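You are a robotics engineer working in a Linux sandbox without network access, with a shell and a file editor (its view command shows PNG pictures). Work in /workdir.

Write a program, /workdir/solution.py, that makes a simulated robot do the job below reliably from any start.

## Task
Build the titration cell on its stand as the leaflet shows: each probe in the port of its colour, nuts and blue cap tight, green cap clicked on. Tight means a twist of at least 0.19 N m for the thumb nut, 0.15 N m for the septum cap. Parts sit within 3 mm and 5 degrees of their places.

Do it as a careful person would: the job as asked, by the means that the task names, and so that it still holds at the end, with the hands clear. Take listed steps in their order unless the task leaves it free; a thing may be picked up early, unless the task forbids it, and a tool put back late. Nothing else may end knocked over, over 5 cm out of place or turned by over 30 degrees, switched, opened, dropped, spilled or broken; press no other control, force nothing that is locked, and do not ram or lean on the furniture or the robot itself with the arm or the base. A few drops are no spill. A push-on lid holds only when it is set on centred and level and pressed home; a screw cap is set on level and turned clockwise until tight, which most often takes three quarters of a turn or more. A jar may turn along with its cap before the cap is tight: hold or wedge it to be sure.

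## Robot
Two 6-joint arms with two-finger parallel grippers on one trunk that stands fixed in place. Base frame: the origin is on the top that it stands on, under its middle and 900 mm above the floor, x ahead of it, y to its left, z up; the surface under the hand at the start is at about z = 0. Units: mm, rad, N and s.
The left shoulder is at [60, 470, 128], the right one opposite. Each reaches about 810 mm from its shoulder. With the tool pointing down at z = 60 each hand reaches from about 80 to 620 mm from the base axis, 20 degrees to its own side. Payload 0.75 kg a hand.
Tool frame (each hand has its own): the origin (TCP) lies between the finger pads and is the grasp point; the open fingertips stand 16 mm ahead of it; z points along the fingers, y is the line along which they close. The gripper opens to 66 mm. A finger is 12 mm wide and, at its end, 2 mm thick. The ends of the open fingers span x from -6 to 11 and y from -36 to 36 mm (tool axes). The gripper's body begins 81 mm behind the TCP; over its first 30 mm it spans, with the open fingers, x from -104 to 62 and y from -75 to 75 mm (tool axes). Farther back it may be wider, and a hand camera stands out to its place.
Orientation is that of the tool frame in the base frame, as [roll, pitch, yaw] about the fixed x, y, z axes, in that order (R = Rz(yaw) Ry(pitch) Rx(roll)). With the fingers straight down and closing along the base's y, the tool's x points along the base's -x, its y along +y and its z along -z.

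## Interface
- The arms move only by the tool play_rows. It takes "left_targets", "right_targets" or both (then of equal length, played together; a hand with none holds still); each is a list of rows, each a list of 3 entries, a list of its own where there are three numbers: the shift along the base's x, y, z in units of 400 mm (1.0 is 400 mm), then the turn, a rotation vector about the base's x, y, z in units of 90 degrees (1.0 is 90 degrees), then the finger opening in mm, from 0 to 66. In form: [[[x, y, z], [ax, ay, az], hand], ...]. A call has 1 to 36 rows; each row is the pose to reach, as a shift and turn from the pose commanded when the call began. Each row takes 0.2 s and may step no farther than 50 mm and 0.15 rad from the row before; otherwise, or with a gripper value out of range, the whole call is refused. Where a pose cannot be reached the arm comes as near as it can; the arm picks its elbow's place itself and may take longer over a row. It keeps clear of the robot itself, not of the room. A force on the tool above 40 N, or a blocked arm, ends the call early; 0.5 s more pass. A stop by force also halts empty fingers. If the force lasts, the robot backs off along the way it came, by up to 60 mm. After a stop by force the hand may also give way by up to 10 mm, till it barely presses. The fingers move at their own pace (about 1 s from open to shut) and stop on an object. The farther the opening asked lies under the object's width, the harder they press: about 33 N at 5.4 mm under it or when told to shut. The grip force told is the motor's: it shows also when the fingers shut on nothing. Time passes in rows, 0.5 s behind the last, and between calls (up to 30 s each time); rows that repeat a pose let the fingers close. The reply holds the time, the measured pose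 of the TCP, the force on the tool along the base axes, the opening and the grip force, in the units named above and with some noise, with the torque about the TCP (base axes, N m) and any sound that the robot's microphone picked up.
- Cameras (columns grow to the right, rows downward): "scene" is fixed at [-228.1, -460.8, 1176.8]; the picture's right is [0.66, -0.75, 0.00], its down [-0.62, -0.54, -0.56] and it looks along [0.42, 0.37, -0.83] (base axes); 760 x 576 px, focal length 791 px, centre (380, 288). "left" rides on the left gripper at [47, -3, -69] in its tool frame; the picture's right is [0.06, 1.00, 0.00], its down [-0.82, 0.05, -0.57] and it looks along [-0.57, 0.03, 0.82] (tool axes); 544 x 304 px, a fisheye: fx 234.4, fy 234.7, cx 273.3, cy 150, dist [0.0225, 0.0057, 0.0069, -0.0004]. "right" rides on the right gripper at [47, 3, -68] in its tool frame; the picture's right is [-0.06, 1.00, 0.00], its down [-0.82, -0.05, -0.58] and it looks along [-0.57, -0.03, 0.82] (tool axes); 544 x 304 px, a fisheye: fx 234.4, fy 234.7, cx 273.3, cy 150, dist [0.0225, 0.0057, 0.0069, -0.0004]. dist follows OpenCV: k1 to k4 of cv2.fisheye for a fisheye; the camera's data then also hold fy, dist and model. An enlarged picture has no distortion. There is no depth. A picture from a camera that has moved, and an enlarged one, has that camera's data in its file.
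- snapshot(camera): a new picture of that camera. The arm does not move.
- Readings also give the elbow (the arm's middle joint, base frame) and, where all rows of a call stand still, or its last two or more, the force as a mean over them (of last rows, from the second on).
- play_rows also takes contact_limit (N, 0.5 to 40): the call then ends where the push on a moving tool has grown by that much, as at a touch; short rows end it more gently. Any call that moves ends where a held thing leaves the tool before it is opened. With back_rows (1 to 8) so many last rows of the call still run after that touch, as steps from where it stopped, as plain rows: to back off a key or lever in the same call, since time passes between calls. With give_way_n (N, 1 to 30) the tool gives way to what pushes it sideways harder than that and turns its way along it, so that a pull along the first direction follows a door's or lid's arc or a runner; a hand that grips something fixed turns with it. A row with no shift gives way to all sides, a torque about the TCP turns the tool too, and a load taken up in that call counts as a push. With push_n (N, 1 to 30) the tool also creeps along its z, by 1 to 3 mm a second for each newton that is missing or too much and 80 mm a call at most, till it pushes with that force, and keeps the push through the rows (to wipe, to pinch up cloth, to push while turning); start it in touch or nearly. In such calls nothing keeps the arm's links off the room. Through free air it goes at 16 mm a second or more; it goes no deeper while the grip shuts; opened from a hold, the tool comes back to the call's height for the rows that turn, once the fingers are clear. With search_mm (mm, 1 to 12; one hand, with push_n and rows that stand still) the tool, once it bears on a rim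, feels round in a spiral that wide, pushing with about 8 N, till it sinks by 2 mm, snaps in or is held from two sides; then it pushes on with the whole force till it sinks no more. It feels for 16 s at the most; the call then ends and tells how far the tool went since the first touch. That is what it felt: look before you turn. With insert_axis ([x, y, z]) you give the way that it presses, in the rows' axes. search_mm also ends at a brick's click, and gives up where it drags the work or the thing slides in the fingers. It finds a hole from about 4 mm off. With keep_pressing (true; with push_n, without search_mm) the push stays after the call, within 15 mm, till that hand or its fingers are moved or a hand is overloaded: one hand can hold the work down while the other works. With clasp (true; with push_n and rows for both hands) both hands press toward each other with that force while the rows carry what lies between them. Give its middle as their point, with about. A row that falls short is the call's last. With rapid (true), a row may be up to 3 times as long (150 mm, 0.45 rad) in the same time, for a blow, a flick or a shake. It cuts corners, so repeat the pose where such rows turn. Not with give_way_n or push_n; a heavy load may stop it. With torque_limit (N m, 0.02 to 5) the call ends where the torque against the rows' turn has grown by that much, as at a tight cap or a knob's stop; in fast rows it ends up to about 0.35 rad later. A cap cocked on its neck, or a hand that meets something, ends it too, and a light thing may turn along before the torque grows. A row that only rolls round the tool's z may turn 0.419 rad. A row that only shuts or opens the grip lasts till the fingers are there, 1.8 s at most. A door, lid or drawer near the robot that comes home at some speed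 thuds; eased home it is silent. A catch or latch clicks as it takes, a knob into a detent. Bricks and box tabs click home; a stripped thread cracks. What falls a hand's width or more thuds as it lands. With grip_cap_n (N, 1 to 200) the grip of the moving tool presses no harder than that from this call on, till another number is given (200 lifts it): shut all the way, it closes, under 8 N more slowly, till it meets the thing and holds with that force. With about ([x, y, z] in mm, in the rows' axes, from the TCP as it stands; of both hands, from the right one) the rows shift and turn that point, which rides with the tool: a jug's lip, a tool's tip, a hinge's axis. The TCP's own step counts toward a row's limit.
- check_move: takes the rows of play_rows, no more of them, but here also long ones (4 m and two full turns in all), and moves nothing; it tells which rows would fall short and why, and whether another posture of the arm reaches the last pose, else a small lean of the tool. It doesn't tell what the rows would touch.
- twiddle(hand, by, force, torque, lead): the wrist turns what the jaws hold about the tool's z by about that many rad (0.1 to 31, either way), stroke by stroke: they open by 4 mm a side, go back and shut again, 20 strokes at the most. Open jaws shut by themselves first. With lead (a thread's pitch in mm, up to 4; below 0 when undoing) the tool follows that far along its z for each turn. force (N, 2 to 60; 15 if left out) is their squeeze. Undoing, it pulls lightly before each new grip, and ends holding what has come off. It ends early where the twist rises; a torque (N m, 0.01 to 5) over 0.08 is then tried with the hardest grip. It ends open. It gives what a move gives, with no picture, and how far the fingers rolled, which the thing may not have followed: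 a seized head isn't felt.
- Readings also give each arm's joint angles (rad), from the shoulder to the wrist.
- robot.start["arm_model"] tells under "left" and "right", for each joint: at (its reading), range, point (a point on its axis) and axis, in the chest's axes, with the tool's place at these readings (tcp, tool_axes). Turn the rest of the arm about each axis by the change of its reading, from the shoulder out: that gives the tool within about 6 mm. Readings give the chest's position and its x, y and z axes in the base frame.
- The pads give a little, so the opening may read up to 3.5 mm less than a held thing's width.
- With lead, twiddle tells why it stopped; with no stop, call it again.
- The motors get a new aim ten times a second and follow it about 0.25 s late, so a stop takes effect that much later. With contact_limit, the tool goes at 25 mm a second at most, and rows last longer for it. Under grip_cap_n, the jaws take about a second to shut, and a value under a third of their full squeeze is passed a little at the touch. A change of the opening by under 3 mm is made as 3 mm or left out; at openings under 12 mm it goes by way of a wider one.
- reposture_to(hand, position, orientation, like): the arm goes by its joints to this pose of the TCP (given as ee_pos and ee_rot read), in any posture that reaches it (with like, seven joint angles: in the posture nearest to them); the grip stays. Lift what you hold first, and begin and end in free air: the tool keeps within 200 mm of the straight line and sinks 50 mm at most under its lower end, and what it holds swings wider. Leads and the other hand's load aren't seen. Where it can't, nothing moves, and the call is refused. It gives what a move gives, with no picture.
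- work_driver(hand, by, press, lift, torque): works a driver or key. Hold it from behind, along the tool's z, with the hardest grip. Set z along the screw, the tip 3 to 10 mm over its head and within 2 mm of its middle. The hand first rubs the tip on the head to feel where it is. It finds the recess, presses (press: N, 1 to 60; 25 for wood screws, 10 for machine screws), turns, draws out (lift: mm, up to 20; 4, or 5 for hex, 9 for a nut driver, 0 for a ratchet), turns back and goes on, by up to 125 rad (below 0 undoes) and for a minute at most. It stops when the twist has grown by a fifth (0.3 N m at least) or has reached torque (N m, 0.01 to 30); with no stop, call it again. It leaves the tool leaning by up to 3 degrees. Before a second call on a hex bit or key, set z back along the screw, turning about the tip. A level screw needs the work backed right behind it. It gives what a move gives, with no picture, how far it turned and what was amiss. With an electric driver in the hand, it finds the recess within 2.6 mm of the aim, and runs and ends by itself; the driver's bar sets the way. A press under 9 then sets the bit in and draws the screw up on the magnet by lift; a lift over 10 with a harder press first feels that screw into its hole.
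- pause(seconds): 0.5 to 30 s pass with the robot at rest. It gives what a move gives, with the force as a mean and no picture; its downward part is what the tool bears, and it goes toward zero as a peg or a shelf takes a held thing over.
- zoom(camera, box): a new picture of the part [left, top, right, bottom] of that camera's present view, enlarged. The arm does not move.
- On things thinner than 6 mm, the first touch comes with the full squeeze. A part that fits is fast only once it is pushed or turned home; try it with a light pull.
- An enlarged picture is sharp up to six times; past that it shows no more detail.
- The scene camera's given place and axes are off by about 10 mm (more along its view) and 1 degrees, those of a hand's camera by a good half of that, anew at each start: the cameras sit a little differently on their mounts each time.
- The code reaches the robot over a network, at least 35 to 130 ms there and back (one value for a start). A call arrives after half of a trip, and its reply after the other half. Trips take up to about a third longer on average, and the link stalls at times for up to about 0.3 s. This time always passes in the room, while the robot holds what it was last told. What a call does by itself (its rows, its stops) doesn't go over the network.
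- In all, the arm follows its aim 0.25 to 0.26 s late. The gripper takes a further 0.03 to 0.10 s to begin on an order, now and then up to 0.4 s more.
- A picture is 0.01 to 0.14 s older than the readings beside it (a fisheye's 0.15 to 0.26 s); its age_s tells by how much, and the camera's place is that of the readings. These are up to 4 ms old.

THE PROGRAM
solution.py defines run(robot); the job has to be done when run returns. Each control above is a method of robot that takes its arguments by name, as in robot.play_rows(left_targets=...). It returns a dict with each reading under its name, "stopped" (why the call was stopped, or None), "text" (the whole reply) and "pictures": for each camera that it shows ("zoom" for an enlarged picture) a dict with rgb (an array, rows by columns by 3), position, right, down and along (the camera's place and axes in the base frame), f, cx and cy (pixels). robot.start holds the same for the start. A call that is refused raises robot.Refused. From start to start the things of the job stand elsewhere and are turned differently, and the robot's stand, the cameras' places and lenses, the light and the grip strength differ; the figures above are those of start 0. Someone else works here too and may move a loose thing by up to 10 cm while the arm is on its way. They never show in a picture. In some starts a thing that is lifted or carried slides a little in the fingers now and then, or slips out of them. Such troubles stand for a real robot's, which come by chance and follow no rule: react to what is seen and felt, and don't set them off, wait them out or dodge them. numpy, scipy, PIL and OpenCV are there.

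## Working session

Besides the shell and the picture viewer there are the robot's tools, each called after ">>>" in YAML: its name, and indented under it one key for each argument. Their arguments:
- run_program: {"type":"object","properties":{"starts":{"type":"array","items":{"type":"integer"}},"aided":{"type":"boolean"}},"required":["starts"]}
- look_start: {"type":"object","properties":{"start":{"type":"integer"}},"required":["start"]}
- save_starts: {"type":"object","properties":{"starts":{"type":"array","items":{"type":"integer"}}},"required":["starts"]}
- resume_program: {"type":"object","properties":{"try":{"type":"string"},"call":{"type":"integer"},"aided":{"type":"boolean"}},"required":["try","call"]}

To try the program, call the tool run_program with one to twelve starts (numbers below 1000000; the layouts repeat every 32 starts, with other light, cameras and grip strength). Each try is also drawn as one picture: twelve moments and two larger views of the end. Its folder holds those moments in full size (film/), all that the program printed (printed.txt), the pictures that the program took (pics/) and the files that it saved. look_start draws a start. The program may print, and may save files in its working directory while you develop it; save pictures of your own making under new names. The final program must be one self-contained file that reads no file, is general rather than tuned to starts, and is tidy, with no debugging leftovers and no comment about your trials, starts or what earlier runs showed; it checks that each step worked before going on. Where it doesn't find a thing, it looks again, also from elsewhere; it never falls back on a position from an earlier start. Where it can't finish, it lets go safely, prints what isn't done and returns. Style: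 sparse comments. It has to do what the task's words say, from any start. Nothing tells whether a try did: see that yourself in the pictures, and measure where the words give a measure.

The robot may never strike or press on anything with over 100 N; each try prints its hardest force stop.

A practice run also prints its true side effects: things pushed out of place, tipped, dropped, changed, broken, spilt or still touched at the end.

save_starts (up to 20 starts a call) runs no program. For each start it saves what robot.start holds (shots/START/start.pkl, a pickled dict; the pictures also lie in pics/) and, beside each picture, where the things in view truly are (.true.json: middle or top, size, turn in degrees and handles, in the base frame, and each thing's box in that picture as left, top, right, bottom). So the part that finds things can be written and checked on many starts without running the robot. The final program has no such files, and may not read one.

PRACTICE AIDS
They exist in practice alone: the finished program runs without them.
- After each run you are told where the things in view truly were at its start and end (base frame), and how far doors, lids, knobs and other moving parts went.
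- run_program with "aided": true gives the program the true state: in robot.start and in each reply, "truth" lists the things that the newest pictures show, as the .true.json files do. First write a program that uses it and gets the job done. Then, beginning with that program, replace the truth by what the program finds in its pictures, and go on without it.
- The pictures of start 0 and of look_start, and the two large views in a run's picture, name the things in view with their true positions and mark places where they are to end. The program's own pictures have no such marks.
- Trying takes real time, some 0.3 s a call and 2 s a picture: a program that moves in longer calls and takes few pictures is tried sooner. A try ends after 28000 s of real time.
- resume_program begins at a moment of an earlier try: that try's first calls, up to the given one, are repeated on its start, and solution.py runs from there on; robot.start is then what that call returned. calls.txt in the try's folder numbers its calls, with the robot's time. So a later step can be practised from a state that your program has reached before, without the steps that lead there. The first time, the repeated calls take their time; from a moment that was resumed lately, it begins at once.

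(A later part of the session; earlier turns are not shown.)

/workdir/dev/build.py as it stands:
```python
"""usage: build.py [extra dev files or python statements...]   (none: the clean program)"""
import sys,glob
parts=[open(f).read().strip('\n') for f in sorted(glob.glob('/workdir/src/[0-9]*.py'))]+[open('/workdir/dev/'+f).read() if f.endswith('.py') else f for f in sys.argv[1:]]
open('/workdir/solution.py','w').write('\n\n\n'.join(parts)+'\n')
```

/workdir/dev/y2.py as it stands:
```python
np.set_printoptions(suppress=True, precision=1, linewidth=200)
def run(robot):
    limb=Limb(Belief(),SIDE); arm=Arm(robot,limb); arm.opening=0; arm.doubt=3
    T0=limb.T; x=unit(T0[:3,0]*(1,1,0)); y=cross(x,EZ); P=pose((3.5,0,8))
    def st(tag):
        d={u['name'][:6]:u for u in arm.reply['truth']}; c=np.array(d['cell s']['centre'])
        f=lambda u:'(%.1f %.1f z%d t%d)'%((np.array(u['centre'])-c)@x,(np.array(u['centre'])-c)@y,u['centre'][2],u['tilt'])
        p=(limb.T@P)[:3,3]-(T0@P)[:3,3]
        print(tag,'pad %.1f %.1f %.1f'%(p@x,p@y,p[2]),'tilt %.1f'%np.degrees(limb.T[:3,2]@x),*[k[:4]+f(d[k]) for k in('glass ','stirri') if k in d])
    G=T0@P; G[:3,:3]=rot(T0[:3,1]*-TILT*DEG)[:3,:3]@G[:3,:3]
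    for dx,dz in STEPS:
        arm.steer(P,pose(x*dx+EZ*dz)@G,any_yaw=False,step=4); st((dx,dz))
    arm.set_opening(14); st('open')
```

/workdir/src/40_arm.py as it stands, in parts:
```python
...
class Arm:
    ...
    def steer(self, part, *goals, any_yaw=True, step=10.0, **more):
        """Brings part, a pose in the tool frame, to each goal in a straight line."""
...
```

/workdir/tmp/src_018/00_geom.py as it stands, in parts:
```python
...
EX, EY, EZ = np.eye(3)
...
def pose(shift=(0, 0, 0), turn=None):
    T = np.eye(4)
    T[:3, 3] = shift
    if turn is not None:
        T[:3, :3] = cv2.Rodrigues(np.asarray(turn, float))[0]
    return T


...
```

```bash
cd /workdir && cat >> dev/y2.py <<'E'
    for dx,dz in AFTER:
        arm.steer(P,pose(x*dx+EZ*dz)@G,any_yaw=False,step=4); st((dx,dz))
E
python dev/build.py y2.py "SIDE='left';TILT=8;STEPS=[(0,2),(0,0),(0,-4),(0,-8)];AFTER=[(1,-8),(2,-8),(3,-8),(4,-8),(0,-8),(-2,-8),(-3,-8),(-4,-8),(-5,-8)]"
```

```text
(no output)
```

>>> resume_program:
  try: "022_start8"
  call: 147
  aided: true

```text
start 8: the program ran to its end; ended at 282 s after 14 calls; force stops 0; side effects: kfc cross is still touched; kfc stand is still touched; kfc jar is still touched; picture: runs/024_start8/film.png
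truly, at the start (base frame, mm): cell stirrer stand middle [180.0, 132.0, 77.0], turned 87.0 degrees; centring ring middle [466.0, 238.0, 8.0], turned -153.0 degrees; glass titration cell middle [275.0, 350.0, 41.0], turned -100.0 degrees; stirring cross middle [355.0, 181.0, 6.0], turned -124.0 degrees; seal ring middle [219.0, 502.0, 6.0], turned 140.0 degrees; cell head middle [444.0, 431.0, 16.0], turned -50.0 degrees; rubber septum middle [281.0, 256.0, 7.0], turned -135.0 degrees; drying tube middle [420.0, -70.0, 101.0], turned -90.0 degrees; platinum electrode middle [420.0, -170.0, 67.0], turned -90.0 degrees; dosing tip middle [420.0, -120.0, 63.0], turned -90.0 degrees; drain tube middle [420.0, -20.0, 63.0], turned -90.0 degrees; thumb nut middle [284.0, -9.0, 13.0], turned -112.0 degrees; thumb nut middle [184.0, -71.0, 9.0], turned -78.0 degrees; thumb nut middle [251.0, -263.0, 9.0], turned -109.0 degrees; septum cap middle [499.0, 60.0, 11.0], turned -3.0 degrees; vent cap middle [540.0, -72.0, 10.0], turned 133.0 degrees
truly, at the end (base frame, mm): cell stirrer stand middle [241.0, 157.0, 77.0], turned 67.0 degrees; centring ring middle [242.0, 156.0, 46.0], turned -142.0 degrees; glass titration cell middle [242.0, 156.0, 79.0], turned -141.0 degrees; stirring cross middle [246.0, 153.0, 48.0], turned -174.0 degrees; seal ring middle [219.0, 502.0, 6.0], turned 140.0 degrees; cell head middle [444.0, 431.0, 16.0], turned -50.0 degrees; rubber septum middle [281.0, 256.0, 7.0], turned -135.0 degrees; drying tube middle [420.0, -70.0, 101.0], turned -90.0 degrees; platinum electrode middle [420.0, -170.0, 67.0], turned -90.0 degrees; dosing tip middle [420.0, -120.0, 63.0], turned -90.0 degrees; drain tube middle [420.0, -20.0, 63.0], turned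 -90.0 degrees; thumb nut middle [284.0, -9.0, 13.0], turned -112.0 degrees; thumb nut middle [184.0, -71.0, 9.0], turned -78.0 degrees; thumb nut middle [251.0, -263.0, 9.0], turned -109.0 degrees; septum cap middle [499.0, 60.0, 11.0], turned -3.0 degrees; vent cap middle [540.0, -72.0, 10.0], turned 133.0 degrees
(0, 2) pad -1.3 -0.6 -1.5 tilt -16.1 glas(0.2 -1.0 z79 t0) stir(-2.1 0.7 z55 t8)
(0, 0) pad -0.8 -0.7 -0.6 tilt -16.5 glas(0.2 -1.0 z79 t0) stir(-1.1 0.8 z56 t8)
(0, -4) pad -1.4 -0.9 -0.3 tilt -16.8 glas(0.2 -1.0 z79 t0) stir(-2.1 0.7 z56 t9)
(0, -8) pad -2.6 0.3 -0.5 tilt -17.3 glas(0.2 -1.0 z79 t0) stir(-3.4 2.5 z56 t9)
open pad -2.7 0.6 -0.6 tilt -17.3 glas(0.2 -1.0 z79 t0) stir(-4.4 2.4 z48 t0)
(1, -8) pad -2.5 0.5 -0.6 tilt -17.3 glas(0.2 -1.0 z79 t0) stir(-4.4 2.4 z48 t0)
(2, -8) pad -2.6 0.3 -0.5 tilt -17.4 glas(0.2 -1.0 z79 t0) stir(-4.4 2.4 z48 t0)
(3, -8) pad -2.6 0.3 -0.5 tilt -17.4 glas(0.2 -1.0 z79 t0) stir(-3.4 2.5 z48 t0)
(4, -8) pad -2.9 0.3 -0.3 tilt -17.5 glas(0.2 -1.0 z79 t0) stir(-3.4 2.5 z48 t0)
(0, -8) pad -2.9 0.3 -0.3 tilt -17.5 glas(0.2 -1.0 z79 t0) stir(-3.4 2.5 z48 t0)
(-2, -8) pad -1.8 0.4 -0.7 tilt -16.8 glas(0.2 -1.0 z79 t0) stir(-3.4 2.5 z48 t0)
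(-3, -8) pad -5.3 2.3 -2.6 tilt -17.3 glas(-4.3 1.4 z81 t5) stir(-5.5 3.2 z50 t5)
(-4, -8) pad -4.8 0.8 -10.8 tilt -16.1 glas(-2.1 0.7 z79 t0) stir(-5.7 4.2 z48 t0)
(-5, -8) pad -4.1 0.6 -10.9 tilt -15.8 glas(-1.1 0.8 z79 t0) stir(-4.7 4.3 z48 t0)
```

```bash
cd /workdir && wc -l src/* && cat src/00_geom.py src/10_shapes.py src/15_parts.py
```

```text
   100 src/00_geom.py
   150 src/10_shapes.py
    79 src/15_parts.py
   168 src/20_vision.py
   124 src/25_robot.py
    89 src/30_belief.py
   333 src/35_world.py
   196 src/40_arm.py
   480 src/45_plan.py
   492 src/50_job.py
     8 src/90_run.py
  2219 total
"""Builds the titration cell. Units: mm, rad, N. A twist is (rotation, shift)."""
from collections import namedtuple
from contextlib import suppress
from dataclasses import dataclass, replace
from functools import cache
from itertools import islice, product, takewhile

import cv2
import numpy as np
from scipy.spatial import ConvexHull
from scipy.spatial.transform import Rotation

cv2.setNumThreads(1)
DEG = np.pi / 180
EX, EY, EZ = np.eye(3)
norm = np.linalg.norm


class Trouble(Exception):
    """A step did not work."""


# ---------------------------------------------------------------- geometry

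def unit(v):
    return v / np.maximum(norm(v, axis=-1, keepdims=True), 1e-12)


def dot(a, b):
    return (a * b).sum(-1)


def cross(a, b):
    return a[..., [1, 2, 0]] * b[..., [2, 0, 1]] - a[..., [2, 0, 1]] * b[..., [1, 2, 0]]


def wrap(angle):
    return (angle + np.pi) % (2 * np.pi) - np.pi


def polar(radius, angle, z=0.0):
    return np.array([radius * np.cos(angle), radius * np.sin(angle), z])


def pose(shift=(0, 0, 0), turn=None):
    T = np.eye(4)
    T[:3, 3] = shift
    if turn is not None:
        T[:3, :3] = cv2.Rodrigues(np.asarray(turn, float))[0]
    return T


def rot(turn):
    return pose(turn=turn)


def exp(twist):
    return pose(twist[3:], twist[:3])


def log(T):
    return np.concatenate([Rotation.from_matrix(T[:3, :3]).as_rotvec(), T[:3, 3]])


def inv(T):
    out = np.eye(4)
    out[:3, :3] = T[:3, :3].T
    out[:3, 3] = -T[:3, 3] @ T[:3, :3]
    return out


def carry(T, points):
    return np.asarray(points) @ T[:3, :3].T + T[:3, 3]


def adjoint(T):
    x, y, z = T[:3, 3]
    out = np.zeros((6, 6))
    out[:3, :3] = out[3:, 3:] = T[:3, :3]
    out[3:, :3] = np.array([[0, -z, y], [z, 0, -x], [-y, x, 0]]) @ T[:3, :3]
    return out


def angle_between(a, b):
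    return np.arccos(np.clip(unit(a) @ unit(b), -1, 1))


def swing(a, b):
    """The shortest turn that takes direction a to direction b."""
    return unit(cross(a, b)) * angle_between(a, b)


def yaw_of(T):
    return np.arctan2(T[1, 0], T[0, 0])


def thin(count, most):
    return np.linspace(0, count - 1, min(count, most)).round().astype(int)


# ---------------------------------------------------------------- shapes

def tint(r, g, b, enough):
    """Colour step from outside to inside of an edge, scaled so that 1 is a clear edge."""
    return np.array([r, g, b]) / enough


RED, ORANGE = tint(1, -.5, -.5, .09), tint(1, -.2, -.8, .09)
YELLOW, GREEN = tint(.55, .45, -1, .09), tint(-.8, 1, -.2, .06)
BLUE, BEIGE = tint(-.7, -.3, 1, .07), tint(.55, .45, -1, .016)
BLACK, GREY = tint(-1, -1, -1, .27), tint(-1, -1, -1, .15)
STEEL, SLATE = tint(-1, -.9, -.5, .1), tint(-1, -.8, .6, .06)
WHITE, GLASS = tint(1, 1, 1, .07), tint(-1, .85, 0, .02)


def circle(radius, z, at=(0, 0), n=48):
    a = np.arange(n) * 2 * np.pi / n
    return np.c_[at[0] + radius * np.cos(a), at[1] + radius * np.sin(a), np.full(n, float(z))]


def rim(radius, z, colour, at=(0, 0), out=(1, 0), faces=((0, 1), (0, -1))):
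    """Edge samples of a circle, by default a painted one. Directions are (outward, upward)."""
    n = int(np.clip(radius * 3, 16, 96))
    radial = circle(1, 0, n=n)
    out, n1, n2 = (unit(radial * r + EZ * up) for r, up in (out, *faces))
    return np.stack([circle(radius, z, at, n), cross(EZ, radial) * 8 * radius / n, out, n1, n2,
                     np.tile(colour, (n, 1))], 1)


class Solid:
    """A convex body, perhaps with a bore. Each edge sample holds its point, its stretch of
    the edge, the outward direction, the normals of its two faces and its colour step."""

    def __init__(self, corners, colour=None, rough=None, bore=0, lip=(0, 0), at=(0, 0)):
        self.corners = np.array(corners if rough is None else rough, float)
        self.colour, self.bore, self.at = colour, bore, np.array(at)
        self.hull = ConvexHull(self.corners)
        self.planes = np.unique(self.hull.equations.round(5), axis=0)
        self.low, self.high = self.corners.min(0), self.corners.max(0)
        self.middle = (self.low + self.high) / 2
        self.radius = norm(self.corners - self.middle, axis=1).max()
        self.edges = np.zeros((0, 6, 3))
        if colour is not None:
            self.edges = np.concatenate([self.sample_edges(ConvexHull(corners)), *self.lips(lip)])

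    def sample_edges(self, hull):
        face = np.repeat(np.arange(len(hull.simplices)), 3)
        side = np.tile(np.arange(3), len(hull.simplices))
        other = hull.neighbors[face, side]
        n1, n2 = hull.equations[face, :3], hull.equations[other, :3]
        a, b = (hull.points[hull.simplices[face, (side + k) % 3]] for k in (1, 2))
        rows = np.flatnonzero((face < other) & (dot(n1, n2) < 1 - 1e-6))
        count = np.ceil(norm(b - a, axis=1)[rows] / np.clip(self.radius / 16, 1.2, 12))
        share = np.concatenate([(np.arange(c) + .5) / c for c in count])[:, None]
        i = np.repeat(rows, count.astype(int))
        stretch = (b - a)[i] / np.repeat(count, count.astype(int))[:, None]
        return np.stack([a[i] + share * (b - a)[i], stretch, unit(n1 + n2)[i],
                         n1[i], n2[i], np.tile(self.colour, (len(i), 1))], 1)

    def lips(self, bevels):
        """The edges of the bore's bevels at its lower and upper end."""
        return [rim(self.bore + wider, z, self.colour, self.at, np.add(*faces), faces)
                for end, up, bevel in zip((self.low[2], self.high[2]), (-1, 1), bevels) if self.bore
                for wider, z, *faces in ((0, end - up * bevel, (-1, 0), (-1, up)),
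                                         (bevel, end, (-1, up), (0, up)))]

    def hides(self, points, eye, grow, behind=False):
        """Which lines from the points to the eye pass through the body."""
        ray = eye - points
        depth = points @ self.planes[:, :3].T + self.planes[:, 3] - grow
        rate = ray @ self.planes[:, :3].T
        t = -depth / np.where(abs(rate) < 1e-9, 1e-9, rate)
        enter = np.maximum(np.where(rate < 0, t, -9).max(1), np.where(behind, -9, 0))
        leave = np.minimum(np.where(rate >= 0, t, 9).min(1), 1)
        hit = enter < leave
        if self.bore:
            ends = [norm(points[:, :2] + ray[:, :2] * t[:, None] - self.at, axis=1)
                    for t in (enter, leave)]
            hit &= np.maximum(*ends) > self.bore - grow + (grow < 0) * .6
        return hit

    def distance(self, points):
        """How far the points lie outside the body (at least), below zero inside it."""
        out = (points @ self.planes[:, :3].T + self.planes[:, 3]).max(1)
        return np.maximum(out, self.bore - norm(points[:, :2] - self.at, axis=1)) if self.bore else out

    def surface(self, step):
        out = []
        for a, b, c in self.corners[self.hull.simplices]:
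            n = int(max(norm(a - b), norm(b - c), norm(c - a)) / step * 1.5) + 1
            i, j = np.nonzero(np.add.outer(np.arange(n + 1), np.arange(n + 1)) <= n)
            out.append(a + np.outer(i / n, b - a) + np.outer(j / n, c - a))
        out = np.vstack([self.corners, *out])
        if self.bore:
            out = out[norm(out[:, :2] - self.at, axis=1) > self.bore]
        return out[np.unique((out / step).round(), axis=0, return_index=True)[1]]


def lathe(profile, colour=None, at=(0, 0), **more):
    fine, rough = (np.vstack([circle(r, z, at, n) for r, z in profile])
                   for n in (48, 24 if profile[0][0] > 20 else 12))
    return Solid(fine, colour, rough, at=at, **more)


def drum(radius, z0, z1, bevel, colour=None, **more):
    return lathe([(radius - bevel, z0), (radius, z0 + bevel), (radius, z1 - bevel),
                  (radius - bevel, z1)], colour, **more)


def block(xs, ys, zs, colour=None, bevel=0.0, place=np.eye(4)):
    corners = np.array(list(product(xs, ys, zs)), float)
    inward = np.sign(corners.mean(0) - corners) * bevel
    return Solid(carry(place, np.vstack([corners + inward * (1 - e) for e in np.eye(3)])), colour)


class Shape:
    """Solids and painted edges. turn is the angle after which it looks alike (0: round)."""

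    def __init__(self, solids, marks=(), turn=0.0, trim=None):
        self.solids, self.turn = solids, turn
        self.edges = np.concatenate([s.edges for s in solids] + list(marks))
        if trim:
            self.edges = self.edges[trim(self.edges[:, 0])]
        self.corners = np.vstack([s.corners for s in solids])
        self.middle = (self.corners.min(0) + self.corners.max(0)) / 2
        self.radius = norm(self.corners - self.middle, axis=1).max()
        self.width, self.height = 2 * self.corners[:, 0].max(), self.corners[:, 2].max()

    @cache
    def surface(self, step):
        return np.vstack([solid.surface(step) for solid in self.solids])

    def distance(self, points):
        return np.min([solid.distance(points) for solid in self.solids], axis=0)

    def outline(self, eye, most):
        """Visible edge points, the normals of their planes of sight, their colour steps."""
        point, along, out, n1, n2, colour = self.edges.transpose(1, 0, 2)
        sight = unit(eye - point)
        keep = np.flatnonzero(dot(n1, sight) * dot(n2, sight) < 0)
        length = np.cumsum(norm(cross(along[keep], sight[keep]), axis=1))
        keep = keep[np.unique(np.searchsorted(length, np.linspace(0, length[-1:].sum(), most)[1:-1]))] \
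            if len(keep) else keep
        for solid in self.solids:
            alike = (colour[keep] == solid.colour).all(1) & (dot(n1[keep], n2[keep]) > -.99)
            keep = keep[~solid.hides(point[keep], eye, -.35, alike)]
        normal = unit(cross(along[keep], sight[keep]))
        return point[keep], normal * np.sign(dot(normal, out[keep]))[:, None], colour[keep]


# ---------------------------------------------------------------- the parts

DECK, HEAD_HEIGHT, ROD_TOP, PLATE, RACK_TOP = 36.0, 125.0, 153.0, 14.4, 74.5
RODS = [polar(66, a * DEG)[:2] for a in (90, 210, 330)]
PORTS = {name: polar(30, a * DEG)[:2] for name, a in
         (("electrode", 45), ("drying tube", 135), ("dosing tip", 225), ("drain tube", 315))}
SLOTS = {"drain tube": (-75, 80, 8), "drying tube": (-25, 80, 61),
         "dosing tip": (25, 80, 8), "electrode": (75, 80, 8)}


def stand_shape():
    solids = [block((-80, 80), (-85, 85), (0, DECK), BEIGE, 3.8),
              lathe([(46.2, DECK), (46.2, DECK + 6)], SLATE, bore=39.2, lip=(0, 2))]
    solids += [lathe([(3, DECK), (3, ROD_TOP - 2), (1.8, ROD_TOP)], STEEL, at) for at in RODS]
    return Shape(solids, turn=2 * np.pi)


def head_shape():
    plan = np.array([carry(rot(a * DEG * EZ), [x, y, 0])[:2] for a in (0, 120, 240)
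                     for x, y in ((3.2, 77.6), (-3.2, 77.6), (8.6, 74.4), (-8.6, 74.4), (0, -53))])
    plate = Solid([(x, y, z) for x, y in plan for z in (0, PLATE)], GREY)
    marks = []
    for at, colour, inner in zip(PORTS.values(), (BLUE, GREEN, YELLOW, RED), (7.5, 8.5, 6, 6)):
        marks += [rim(inner + 4, PLATE, colour, at), rim(inner, PLATE, colour, at, (-1, 0))]
    return Shape([plate, drum(10.5, PLATE - 1, 32, .8)], marks, 2 * np.pi)


def rack_shape():
    legs = [block((x - 3.8, x + 3.8), (60.3, 99.7), (3, 60), GREY) for x in (-101, 101)]
    return Shape([block((-125, 125), (-110, 110), (0, 3), GREY),
                  block((-104.8, 104.8), (60.3, 99.7), (59, RACK_TOP), GREY, 1), *legs], turn=2 * np.pi)


def glass_shape(colour):
    return Shape([lathe([(29.2, 19), (47.2, 40), (47.2, 81.3)], colour),
                  lathe([(29.2, 0), (29.2, 19)], colour)])


def bars(length, width, zs, colour, bevel):
    return [block((-length, length), (-width, width), zs, colour, bevel, rot(EZ * yaw)) for yaw in (0, np.pi / 2)]


def tube_probe(colour):
    return Shape([lathe([(7.05, 66), (7.05, 108.5), (5.55, 110)], colour), drum(2, 0, 66, .5)])


def drying_tube_shape():
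    solids = [lathe([(12.1, 16.2), (12.1, 26.7)], GREEN), lathe([(12.1, 26.7), (12.1, 67)], ORANGE),
              drum(12, 66.8, 71, .1), drum(8.7, 71, 80, .5), drum(6.5, 0, 16, .5)]
    return Shape(solids, [rim(12.1, z, colour, out=(0, 1), faces=((1, 0), (-1, 0)))
                          for z, colour in ((26.7, GREEN), (66.9, ORANGE))])


SHAPES = {
    "stand": stand_shape(),
    "rack": rack_shape(),
    "head": head_shape(),
    "seal ring": Shape([drum(50, 7, 12, .6, ORANGE, bore=39), drum(42.6, 0, 7, .6, ORANGE, bore=39)]),
    "centring ring": Shape([drum(38.8, 0, 16, 1, BLACK, bore=30.65, lip=(1.45, 1.45))]),
    "glass": glass_shape(GLASS),
    "blue cap": Shape([drum(15.65, 0, 21.2, 1, BLUE)], [rim(5.4, 21.2, BLACK)]),
    "green cap": Shape([lathe([(12, 0), (12.4, .5), (12.4, 13.3), (10.6, 15.1)], GREEN),
                        drum(3, 15, 19, .8, GREEN)]),
    "septum": Shape([drum(9.7, 6.1, 14, .7, RED), drum(6.1, 0, 6.1, 1.1, RED)]),
    "nut": Shape([drum(13.2, 6, 17, .85, BLACK), drum(7, 0, 6, .3)], [rim(3.3, 17, BLACK)]),
    "cross": Shape(bars(18.3, 4.3, (9.5, 11.5), WHITE, .9) + bars(19, 5, (0, 9), None, 1), turn=np.pi / 2),
    "drain tube": tube_probe(RED),
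    "dosing tip": tube_probe(YELLOW),
    "electrode": Shape([lathe([(8, 66), (8, 107), (6.9, 108.1)], BLUE), drum(4.8, 108, 118, .8),
                        drum(5, 0, 66, .5)]),
    "drying tube": drying_tube_shape(),
}
# What a hand's camera sees of the cross on the table, of the cross in the glass, and of the glass on the stand.
CROSS_NEAR = Shape(bars(19, 5, (0, 12), WHITE, 2.8))
CROSS_TOP = Shape(bars(17.6, 3.6, (10.5, 11), WHITE, .2), trim=lambda p: abs(p[:, :2]).max(1) > 4.4)
GLASS_FLOOR = Shape([lathe([(29.2, 5), (29.2, 19)], bore=27), lathe([(47.2, 40), (47.2, 81.3)], bore=43)],
                    [rim(27, 4, GREY)])
```

```bash
cd /workdir && cat src/20_vision.py src/25_robot.py src/30_belief.py
```

```text
# ---------------------------------------------------------------- pictures

def balance_of(rgb):
    """Gains that turn the table, the most common bright surface, grey."""
    pixels = cv2.blur(rgb, (5, 5))[::4, ::4].reshape(-1, 3).astype(float) + 1
    level = pixels.mean(1)
    pixels = pixels[(level > np.percentile(level, 55)) & (pixels.max(1) < 252)]
    return 1 / np.median(pixels / pixels.mean(1, keepdims=True), axis=0)


class Picture:
    def __init__(self, data, balance):
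        axes = np.array([data["right"], data["down"], data["along"]]).T
        self.stated = pose(data["position"], Rotation.from_matrix(axes).as_rotvec())
        self.f = data["f"]
        self.centre = np.array([data["cx"], data["cy"]]) - .5
        self.size = np.array(data["rgb"].shape[1::-1])
        image = data["rgb"].astype(np.float32) * balance.astype(np.float32)
        self.levels = [cv2.GaussianBlur(image, (0, 0), .6)]
        for _ in range(4):
            self.levels.append(cv2.pyrDown(self.levels[-1]))

    def pixel(self, points):
        return points[..., :2] / np.maximum(points[..., 2:], 1) * self.f + self.centre

    def inside(self, uv, border=3):
        return ((uv > border) & (uv < self.size - border)).all(-1)

    def sample(self, uv, level=0):
        grid = (uv.reshape(len(uv), -1, 2) / 2 ** level).astype(np.float32, copy=False)
        out = cv2.remap(self.levels[level], grid, None, cv2.INTER_LINEAR,
                        borderMode=cv2.BORDER_REPLICATE)
        return out.reshape(*uv.shape[:-1], 3)

    def project(self, T, points, normals):
        """Pixels, outward picture normals and pixels per mm of edge points."""
        points, normals = carry(T, points), (normals @ T[:3, :3].T)[:, :2]
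        length = np.maximum(norm(normals, axis=1), 1e-6)
        return self.pixel(points), normals / length[:, None], self.f / np.maximum(points[:, 2], 1) / length

    def support(self, uv, normals, colours, gap):
        """How clearly (-1 to 1) each edge shows at each of its places uv[edge, place]."""
        level = int(np.clip(np.log2(gap), 0, 4))
        across = (normals[:, None] * gap).astype(np.float32)
        inner, outer = self.sample(uv - across, level), self.sample(uv + across, level)
        step = ((inner - outer) @ colours[:, :, None].astype(np.float32))[..., 0]
        return np.clip(step / (2 * (inner[..., 1] + outer[..., 1]) + 40), -1, 1)

    def find_edges(self, uv, normals, colours, reach):
        """Offsets along the normals to the best edges, and their strengths."""
        offsets = np.arange(-reach - 2, reach + 2.1, .5)
        line = uv[:, None] + normals[:, None] * offsets[:, None]
        along = normals[:, None, ::-1] * (1, -1)
        profile = sum(self.sample(line + along * k) for k in (-1.2, 0, 1.2)) / 3
        step = ((profile[:, :-4] - profile[:, 4:]) @ colours[:, :, None])[..., 0]
        step /= 2 * profile.mean((1, 2))[:, None] + 20
        left, middle, right = step[:, :-2], step[:, 1:-1], step[:, 2:]
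        offsets = offsets[3:-3]
        strength = np.where((middle >= left) & (middle > right), middle, 0).clip(0)
        best = np.arange(len(uv)), (np.sqrt(strength) * np.exp(-.7 * (offsets / reach) ** 2)).argmax(1)
        bend = np.minimum(left - 2 * middle + right, -1e-9)[best]
        return offsets[best[1]] + np.clip(.25 * (left - right)[best] / bend, -.5, .5), strength[best]


def in_view(picture, T, points, blockers):
    """Which points of a thing at T (camera frame) show in the picture."""
    points = carry(T, points)
    seen = picture.inside(picture.pixel(points)) & (points[:, 2] > 15)
    length = dot(points, points)

    def passes(body, place, grow):
        middle = carry(place, body.middle)
        miss = points * np.clip(points @ middle / length, 0, 1)[:, None] - middle
        return seen & (dot(miss, miss) < (body.radius + grow) ** 2)

    for shape, place, grow in blockers:
        if seen.any() and passes(shape, place, grow).any():
            back = inv(place)
            for solid in shape.solids:
                near = passes(solid, place, grow)
                if near.any():
                    seen[near] = ~solid.hides(carry(back, points[near]), back[:3, 3], grow)
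    return seen


class Match:
    """Fit of a shape to a picture, from a guess T (camera frame) with covariance spread."""

    def __init__(self, picture, shape, T, spread, blockers):
        self.picture, self.shape, self.guess, self.blockers = picture, shape, T, blockers
        self.spread = spread + np.diag([1e-10] * 3 + [1e-6] * 3)
        self.prior = np.linalg.inv(self.spread)
        self.twist, self.info = np.zeros(6), np.zeros((6, 6))
        self.score = self.shown = self.count = self.surprise = 0
        if not self.gather():
            return
        reach = self.shift()
        for k in range(6):
            if k in (0, 3) and not self.gather():
                return
            self.refine(max(1.5, reach * .62 ** k))
        self.surprise = self.twist @ self.prior @ self.twist

    @property
    def T(self):
        return self.guess @ exp(self.twist)

    def gather(self):
        edges = self.shape.outline(inv(self.T)[:3, 3], 260)
        seen = in_view(self.picture, self.T, edges[0], self.blockers)
        self.points, self.normals, self.colours = (e[seen] for e in edges)
        self.count, self.shown = seen.sum(), seen.sum() / max(len(seen), 1)
        return self.count >= 12

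    def lay_out(self):
        uv, normals, scale = self.picture.project(self.T, self.points, self.normals)
        return uv, normals, scale, np.c_[cross(self.points, self.normals), self.normals] * scale[:, None]

    def shift(self):
        """Slides the outline over the picture, in several sizes or turns if these are in doubt.
        Returns how far its edges may still be off."""
        uv, normals, _, J = self.lay_out()
        slide = np.linalg.solve(normals.T @ normals + np.eye(2) * .01, normals.T @ J)
        root = np.linalg.cholesky(self.spread)
        _, doubts, modes = np.linalg.svd((J - normals @ slide) @ root / np.sqrt(len(J)), full_matrices=False)
        count = min(int(doubts[0] / 1.5), 4)
        mode = root @ modes[0] * (count > 0)
        doubts[0] /= 2 * count + 1
        reach, spread = np.clip(2.5 * norm(doubts), 2.5, 9), self.spread - np.outer(mode, mode) * .9
        cover = slide @ spread @ slide.T + np.eye(2) * .5
        span = np.minimum(3.5 * np.sqrt(np.diag(cover)), 110)
        if span.max() < 5 and not count:
            return max(reach, span.max())
        gap = np.clip(span.max() / 14, 1.3, min(4, np.ptp(uv, axis=0).max() / 7 + 1.3))
        gap = max(gap, doubts[0]) if count else gap
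        steps = [np.arange(-(s // gap), s // gap + 1) * gap for s in span]
        grid = np.stack(np.meshgrid(*steps), -1).reshape(-1, 2)
        i, weight, best = thin(len(uv), 70), np.linalg.inv(cover), -np.inf
        for k in np.arange(-count, count + 1) * 2.8 / (count + .5):
            uv, normals, _ = self.picture.project(self.guess @ exp(mode * k), self.points[i], self.normals[i])
            score = self.picture.support(uv[:, None] + grid, normals, self.colours[i], gap).mean(0)
            score -= .008 * (dot(grid @ weight, grid) + k * k)
            if score.max() > best:
                best, self.twist = score.max(), mode * k + spread @ slide.T @ weight @ grid[score.argmax()]
        return max(reach, 1.5 * gap)

    def refine(self, reach):
        uv, normals, scale, J = self.lay_out()
        offset, strength = self.picture.find_edges(uv, normals, self.colours, reach)
        noise = np.hypot(max(.25, reach / 6), .1 * scale)
        trust = np.clip(strength, 0, 1) * (strength > .3) / noise ** 2 * min(1, 24 / len(uv))
        # A seventh unknown takes up that edges show a little outside or inside their places.
        J = np.c_[J, np.hypot(.2, .08 * scale)]
        prior = np.eye(7)
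        prior[:6, :6] = self.prior
        step = np.zeros(7)
        for k in range(5):
            miss = offset - J @ step
            weight = trust / (1 + (miss / np.maximum(2 * noise, reach / (k + 1))) ** 2) ** 2
            H = J.T @ (J * weight[:, None])
            step = np.linalg.solve(H + prior, J.T @ (weight * offset) - prior[:, :6] @ self.twist)
        self.twist = self.twist + step[:6]
        self.info = H[:6, :6] - np.outer(H[6, :6], H[6, :6]) / (H[6, 6] + 1)
        self.miss = (offset - J @ step) / scale
        self.fits = np.clip(strength / .7, 0, 1) * (abs(offset - J @ step) < np.maximum(.8, .4 * scale))
        self.score = self.fits.mean()


# ---------------------------------------------------------------- the robot's build

SIDES = {"left": 1, "right": -1}
SIGNS = {"left": np.array([-1, 1, 1, -1, 1, -1]), "right": np.ones(6)}
AXES = np.array([EZ, EY, EY, EZ, EY, EZ])
LINKS = np.array([(0, 0, 0), (0, 0, 0), (59.55, 0, 300), (0, 0, 200), (0, 0, 100), (0, 0, 199.8)])
# The joints' range for the left arm. The robot's body limits the waist; a straight wrist is singular.
LOWEST = np.array([-1.335, -1.7, .5, -2.5, .2, -2.95])
HIGHEST = np.array([1.13, 1.19, 3.0, 2.5, 2.1, 2.95])
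SPARE = np.array([.025, .1, .1, .1, .14, .15])
DOWN = np.diag([-1.0, 1, -1, 1])
TIP = 16.0


def shoulder(side):
    return np.array([60.0, 470.0 * SIDES[side], 128.0])


def chain(side, q):
    frames, T = [], pose(shoulder(side))
    for link, axis, angle in zip(LINKS, AXES, q):
        T = T @ pose(link, axis * angle)
        frames.append(T)
    return np.array(frames)


def joint_twists(frames, about=np.zeros(3)):
    axes = (frames[:, :3, :3] @ AXES[:, :, None])[..., 0]
    return np.vstack([axes.T, cross(axes, about - frames[:, :3, 3]).T])


def gravity_load(frames):
    """The torque (N m) that the arm's own weight puts on each joint."""
    load = np.zeros(6)
    for link, at, newtons in ((1, (20, 0, 200), 8), (2, (0, 0, 150), 6), (5, (-8, 0, -130), 9)):
        load[:link + 1] -= joint_twists(frames, carry(frames[link], at))[5, :link + 1] * newtons / 1000
    return load


def solve_joints(side, T):
    """Joint angles with the elbow up, or None out of reach."""
    x, y, z = carry(T, [0, 0, -LINKS[5, 2]]) - shoulder(side)
    upper, fore, crook = norm(LINKS[2]), 300.0, np.arctan2(LINKS[2, 0], LINKS[2, 2])
    bend = (x * x + y * y + z * z - upper ** 2 - fore ** 2) / (2 * upper * fore)
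    if abs(bend) >= 1:
        return None
    bend, waist = np.arccos(bend), np.arctan2(y, x)
    lean = np.arctan2(np.hypot(x, y), z) - np.arctan2(fore * np.sin(bend), upper + fore * np.cos(bend))
    R = (rot(EZ * waist) @ rot(EY * (lean + bend)))[:3, :3].T @ T[:3, :3]
    twist, pitch = np.arctan2(R[1, 2], R[0, 2]), np.arccos(np.clip(R[2, 2], -1, 1))
    roll = yaw_of((rot(EZ * twist) @ rot(EY * pitch))[:3, :3].T @ R)
    return np.array([waist, lean - crook, bend + crook, twist, pitch, roll])


def pose_miss(T, goal):
    """Turn and shift from T to goal, in the base's axes."""
    return np.concatenate([log(goal @ inv(T))[:3], goal[:3, 3] - T[:3, 3]])


def follow(side, q, goal, part=np.eye(4), any_yaw=False):
    """Joint angles near q that bring part, a pose in the tool frame, to goal."""
    scale = np.array([200, 200, 0 if any_yaw else 200, 1, 1, 1])
    for _ in range(3):
        frames = chain(side, q)
        T = frames[-1] @ part
        miss = pose_miss(T, goal)
        if any_yaw:
            miss[:3] = swing(T[:3, 2], goal[:3, 2])
        J = joint_twists(frames, T[:3, 3]) * scale[:, None]
        q = q + np.linalg.solve(J.T @ J + np.eye(6) * 9, J.T @ (miss * scale))
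    return q


def reach(side, place):
    return norm((place - shoulder(side))[..., :2], axis=-1)


def joint_travel(a, b):
    """About how far (mm) any part of the arm goes between two postures."""
    turn = b - a
    return norm(turn * (550, 450, 330, 200, 150, 110))


def posture(side, radius, bearing, z, tilt=0.0, roll=0.0):
    """Joint angles for a tool that leans outward from the shoulder by tilt."""
    place = shoulder(side) * (1, 1, 0) + polar(radius, bearing, z)
    return solve_joints(side, pose(place, EZ * bearing) @ rot(-EY * tilt) @ DOWN @ rot(EZ * roll))


def finger(width, side, back=-30):
    """A finger from its tip back to z = back."""
    tip = np.array([(x, y, TIP) for x in (-1.5, 8.6) for y in (-.12, 1.08)])
    root = np.array([(x, y, -30) for x in (-18.2, 18.4) for y in (4.6, 19.8)])
    corners = np.vstack([tip, tip + (root - tip) * (TIP - back) / (TIP + 30)])
    return (corners + EY * width / 2) * (1, side, 1)


def fingertips(width):
    return Shape([Solid(finger(width, side), BLACK) for side in (1, -1)], trim=lambda p: p[:, 2] > -22)


@cache
def finger_shapes(width):
    roots = [block((-28, 25), side * (width / 2 + np.array([6, 30])), (-82, -50)) for side in (1, -1)]
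    return Shape([Solid(finger(width, side, -52)) for side in (1, -1)] + roots)


def strut(a, b, radius):
    a, b = np.array(a, float), np.array(b, float)
    ends = np.vstack([circle(radius, z, n=8) for z in (0, norm(b - a))])
    return Solid(carry(pose(a, swing(EZ, b - a)), ends))


HAND = Shape([block((-29, 23), (-75, 75), (-104, -81)), block((-32, 36), (-40, 40), (-205, -100)),
              block((-104, -30), (-25, 25), (-152, -98)), block((22, 64), (-16, 16), (-112, -66))])
FOREARM = Shape([block((-28, 28), (-48, 48), (-30, 70)), block((-25, 25), (-34, 34), (70, 315))])
UPPER_ARM = Shape([block((-30, 30), (-55, 55), (-25, 60)), block((-20, 20), (-25, 25), (60, 270)),
                   block((-20, 85), (-42, 42), (270, 325))])
FOOT = Shape([lathe([(112, 0), (112, 22), (72, 45), (66, 180)], at=(8, 0)),
              block((-205, -60), (-48, 48), (0, 45))])
MAST = Shape([drum(48, 0, 75, 1, at=(8, 0)), strut((8, 0, 60), (-153, 5, 568), 26),
              strut((-153, 5, 568), (-105, 10, 690), 45), block((-160, -40), (-85, 95), (650, 740))])


# ---------------------------------------------------------------- what is believed

def spread(tilt=0.0, yaw=0.0, side=0.0, up=0.0):
    return np.array([tilt * DEG, tilt * DEG, yaw * DEG, side, side, up])


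class Belief:
    """One Kalman filter over the errors of the arms, the cameras and the places of all things."""
    SIZE = 200

    def __init__(self):
        self.P = np.zeros((self.SIZE, self.SIZE))
        self.members, self.used = [], 0

    def enrol(self, member, size):
        member.index = slice(self.used, self.used + size)
        self.used += size
        self.members.append(member)

    def relate(self, frame, thing):
        """The thing's pose in the frame, and how its error (own axes) hangs on the state."""
        T = thing.T
        J = adjoint(inv(T)) @ (thing.jacobian() - frame.jacobian())
        return inv(frame.T) @ T, J

    def correct(self, J, info, pull):
        """Takes in a measure of J x, in information form."""
        PJ = self.P @ J.T
        mix = np.linalg.inv(np.eye(len(J)) + info @ J @ PJ)
        change = PJ @ mix @ pull
        self.P -= PJ @ mix @ info @ PJ.T
        # Large corrections leave errors of second order behind.
        self.P = (self.P + self.P.T) / 2 + np.diag((.04 * change) ** 2)
        for member in self.members:
            member.nudge(change[member.index])

    def blend(self, index, rows, sigma=0.0):
        """Replaces the errors at index by rows @ state plus fresh noise."""
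        self.P[index] = rows @ self.P
        self.P[:, index] = self.P @ rows.T
        self.P[index, index] += np.diag(np.ones(len(rows)) * sigma ** 2)


class Ground:
    T, base = np.eye(4), None

    def jacobian(self):
        return np.zeros((6, Belief.SIZE))


GROUND = Ground()


class Frame:
    """An uncertain pose relative to a parent."""

    def __init__(self, belief, parent=GROUND, local=np.eye(4), sigma=0.0):
        self.belief = belief
        belief.enrol(self, 6)
        self.reset(parent, local, sigma)

    @property
    def T(self):
        return self.parent.T @ self.local

    def jacobian(self):
        J = self.parent.jacobian()
        J[:, self.index] += adjoint(self.T)
        return J

    def nudge(self, change):
        self.local = self.local @ exp(change)

    def loosen(self, sigma, keep=1.0):
        self.belief.blend(self.index, np.eye(Belief.SIZE)[self.index] * keep, sigma)

    def reset(self, parent, local, sigma):
        self.parent, self.local = parent, local
        self.loosen(sigma, 0.0)

    def attach(self, parent):
        self.local, J = self.belief.relate(parent, self)
        self.belief.blend(self.index, J)
        self.parent = parent

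    def rides_on(self, frame):
        return self.parent is frame or isinstance(self.parent, Frame) and self.parent.rides_on(frame)
```

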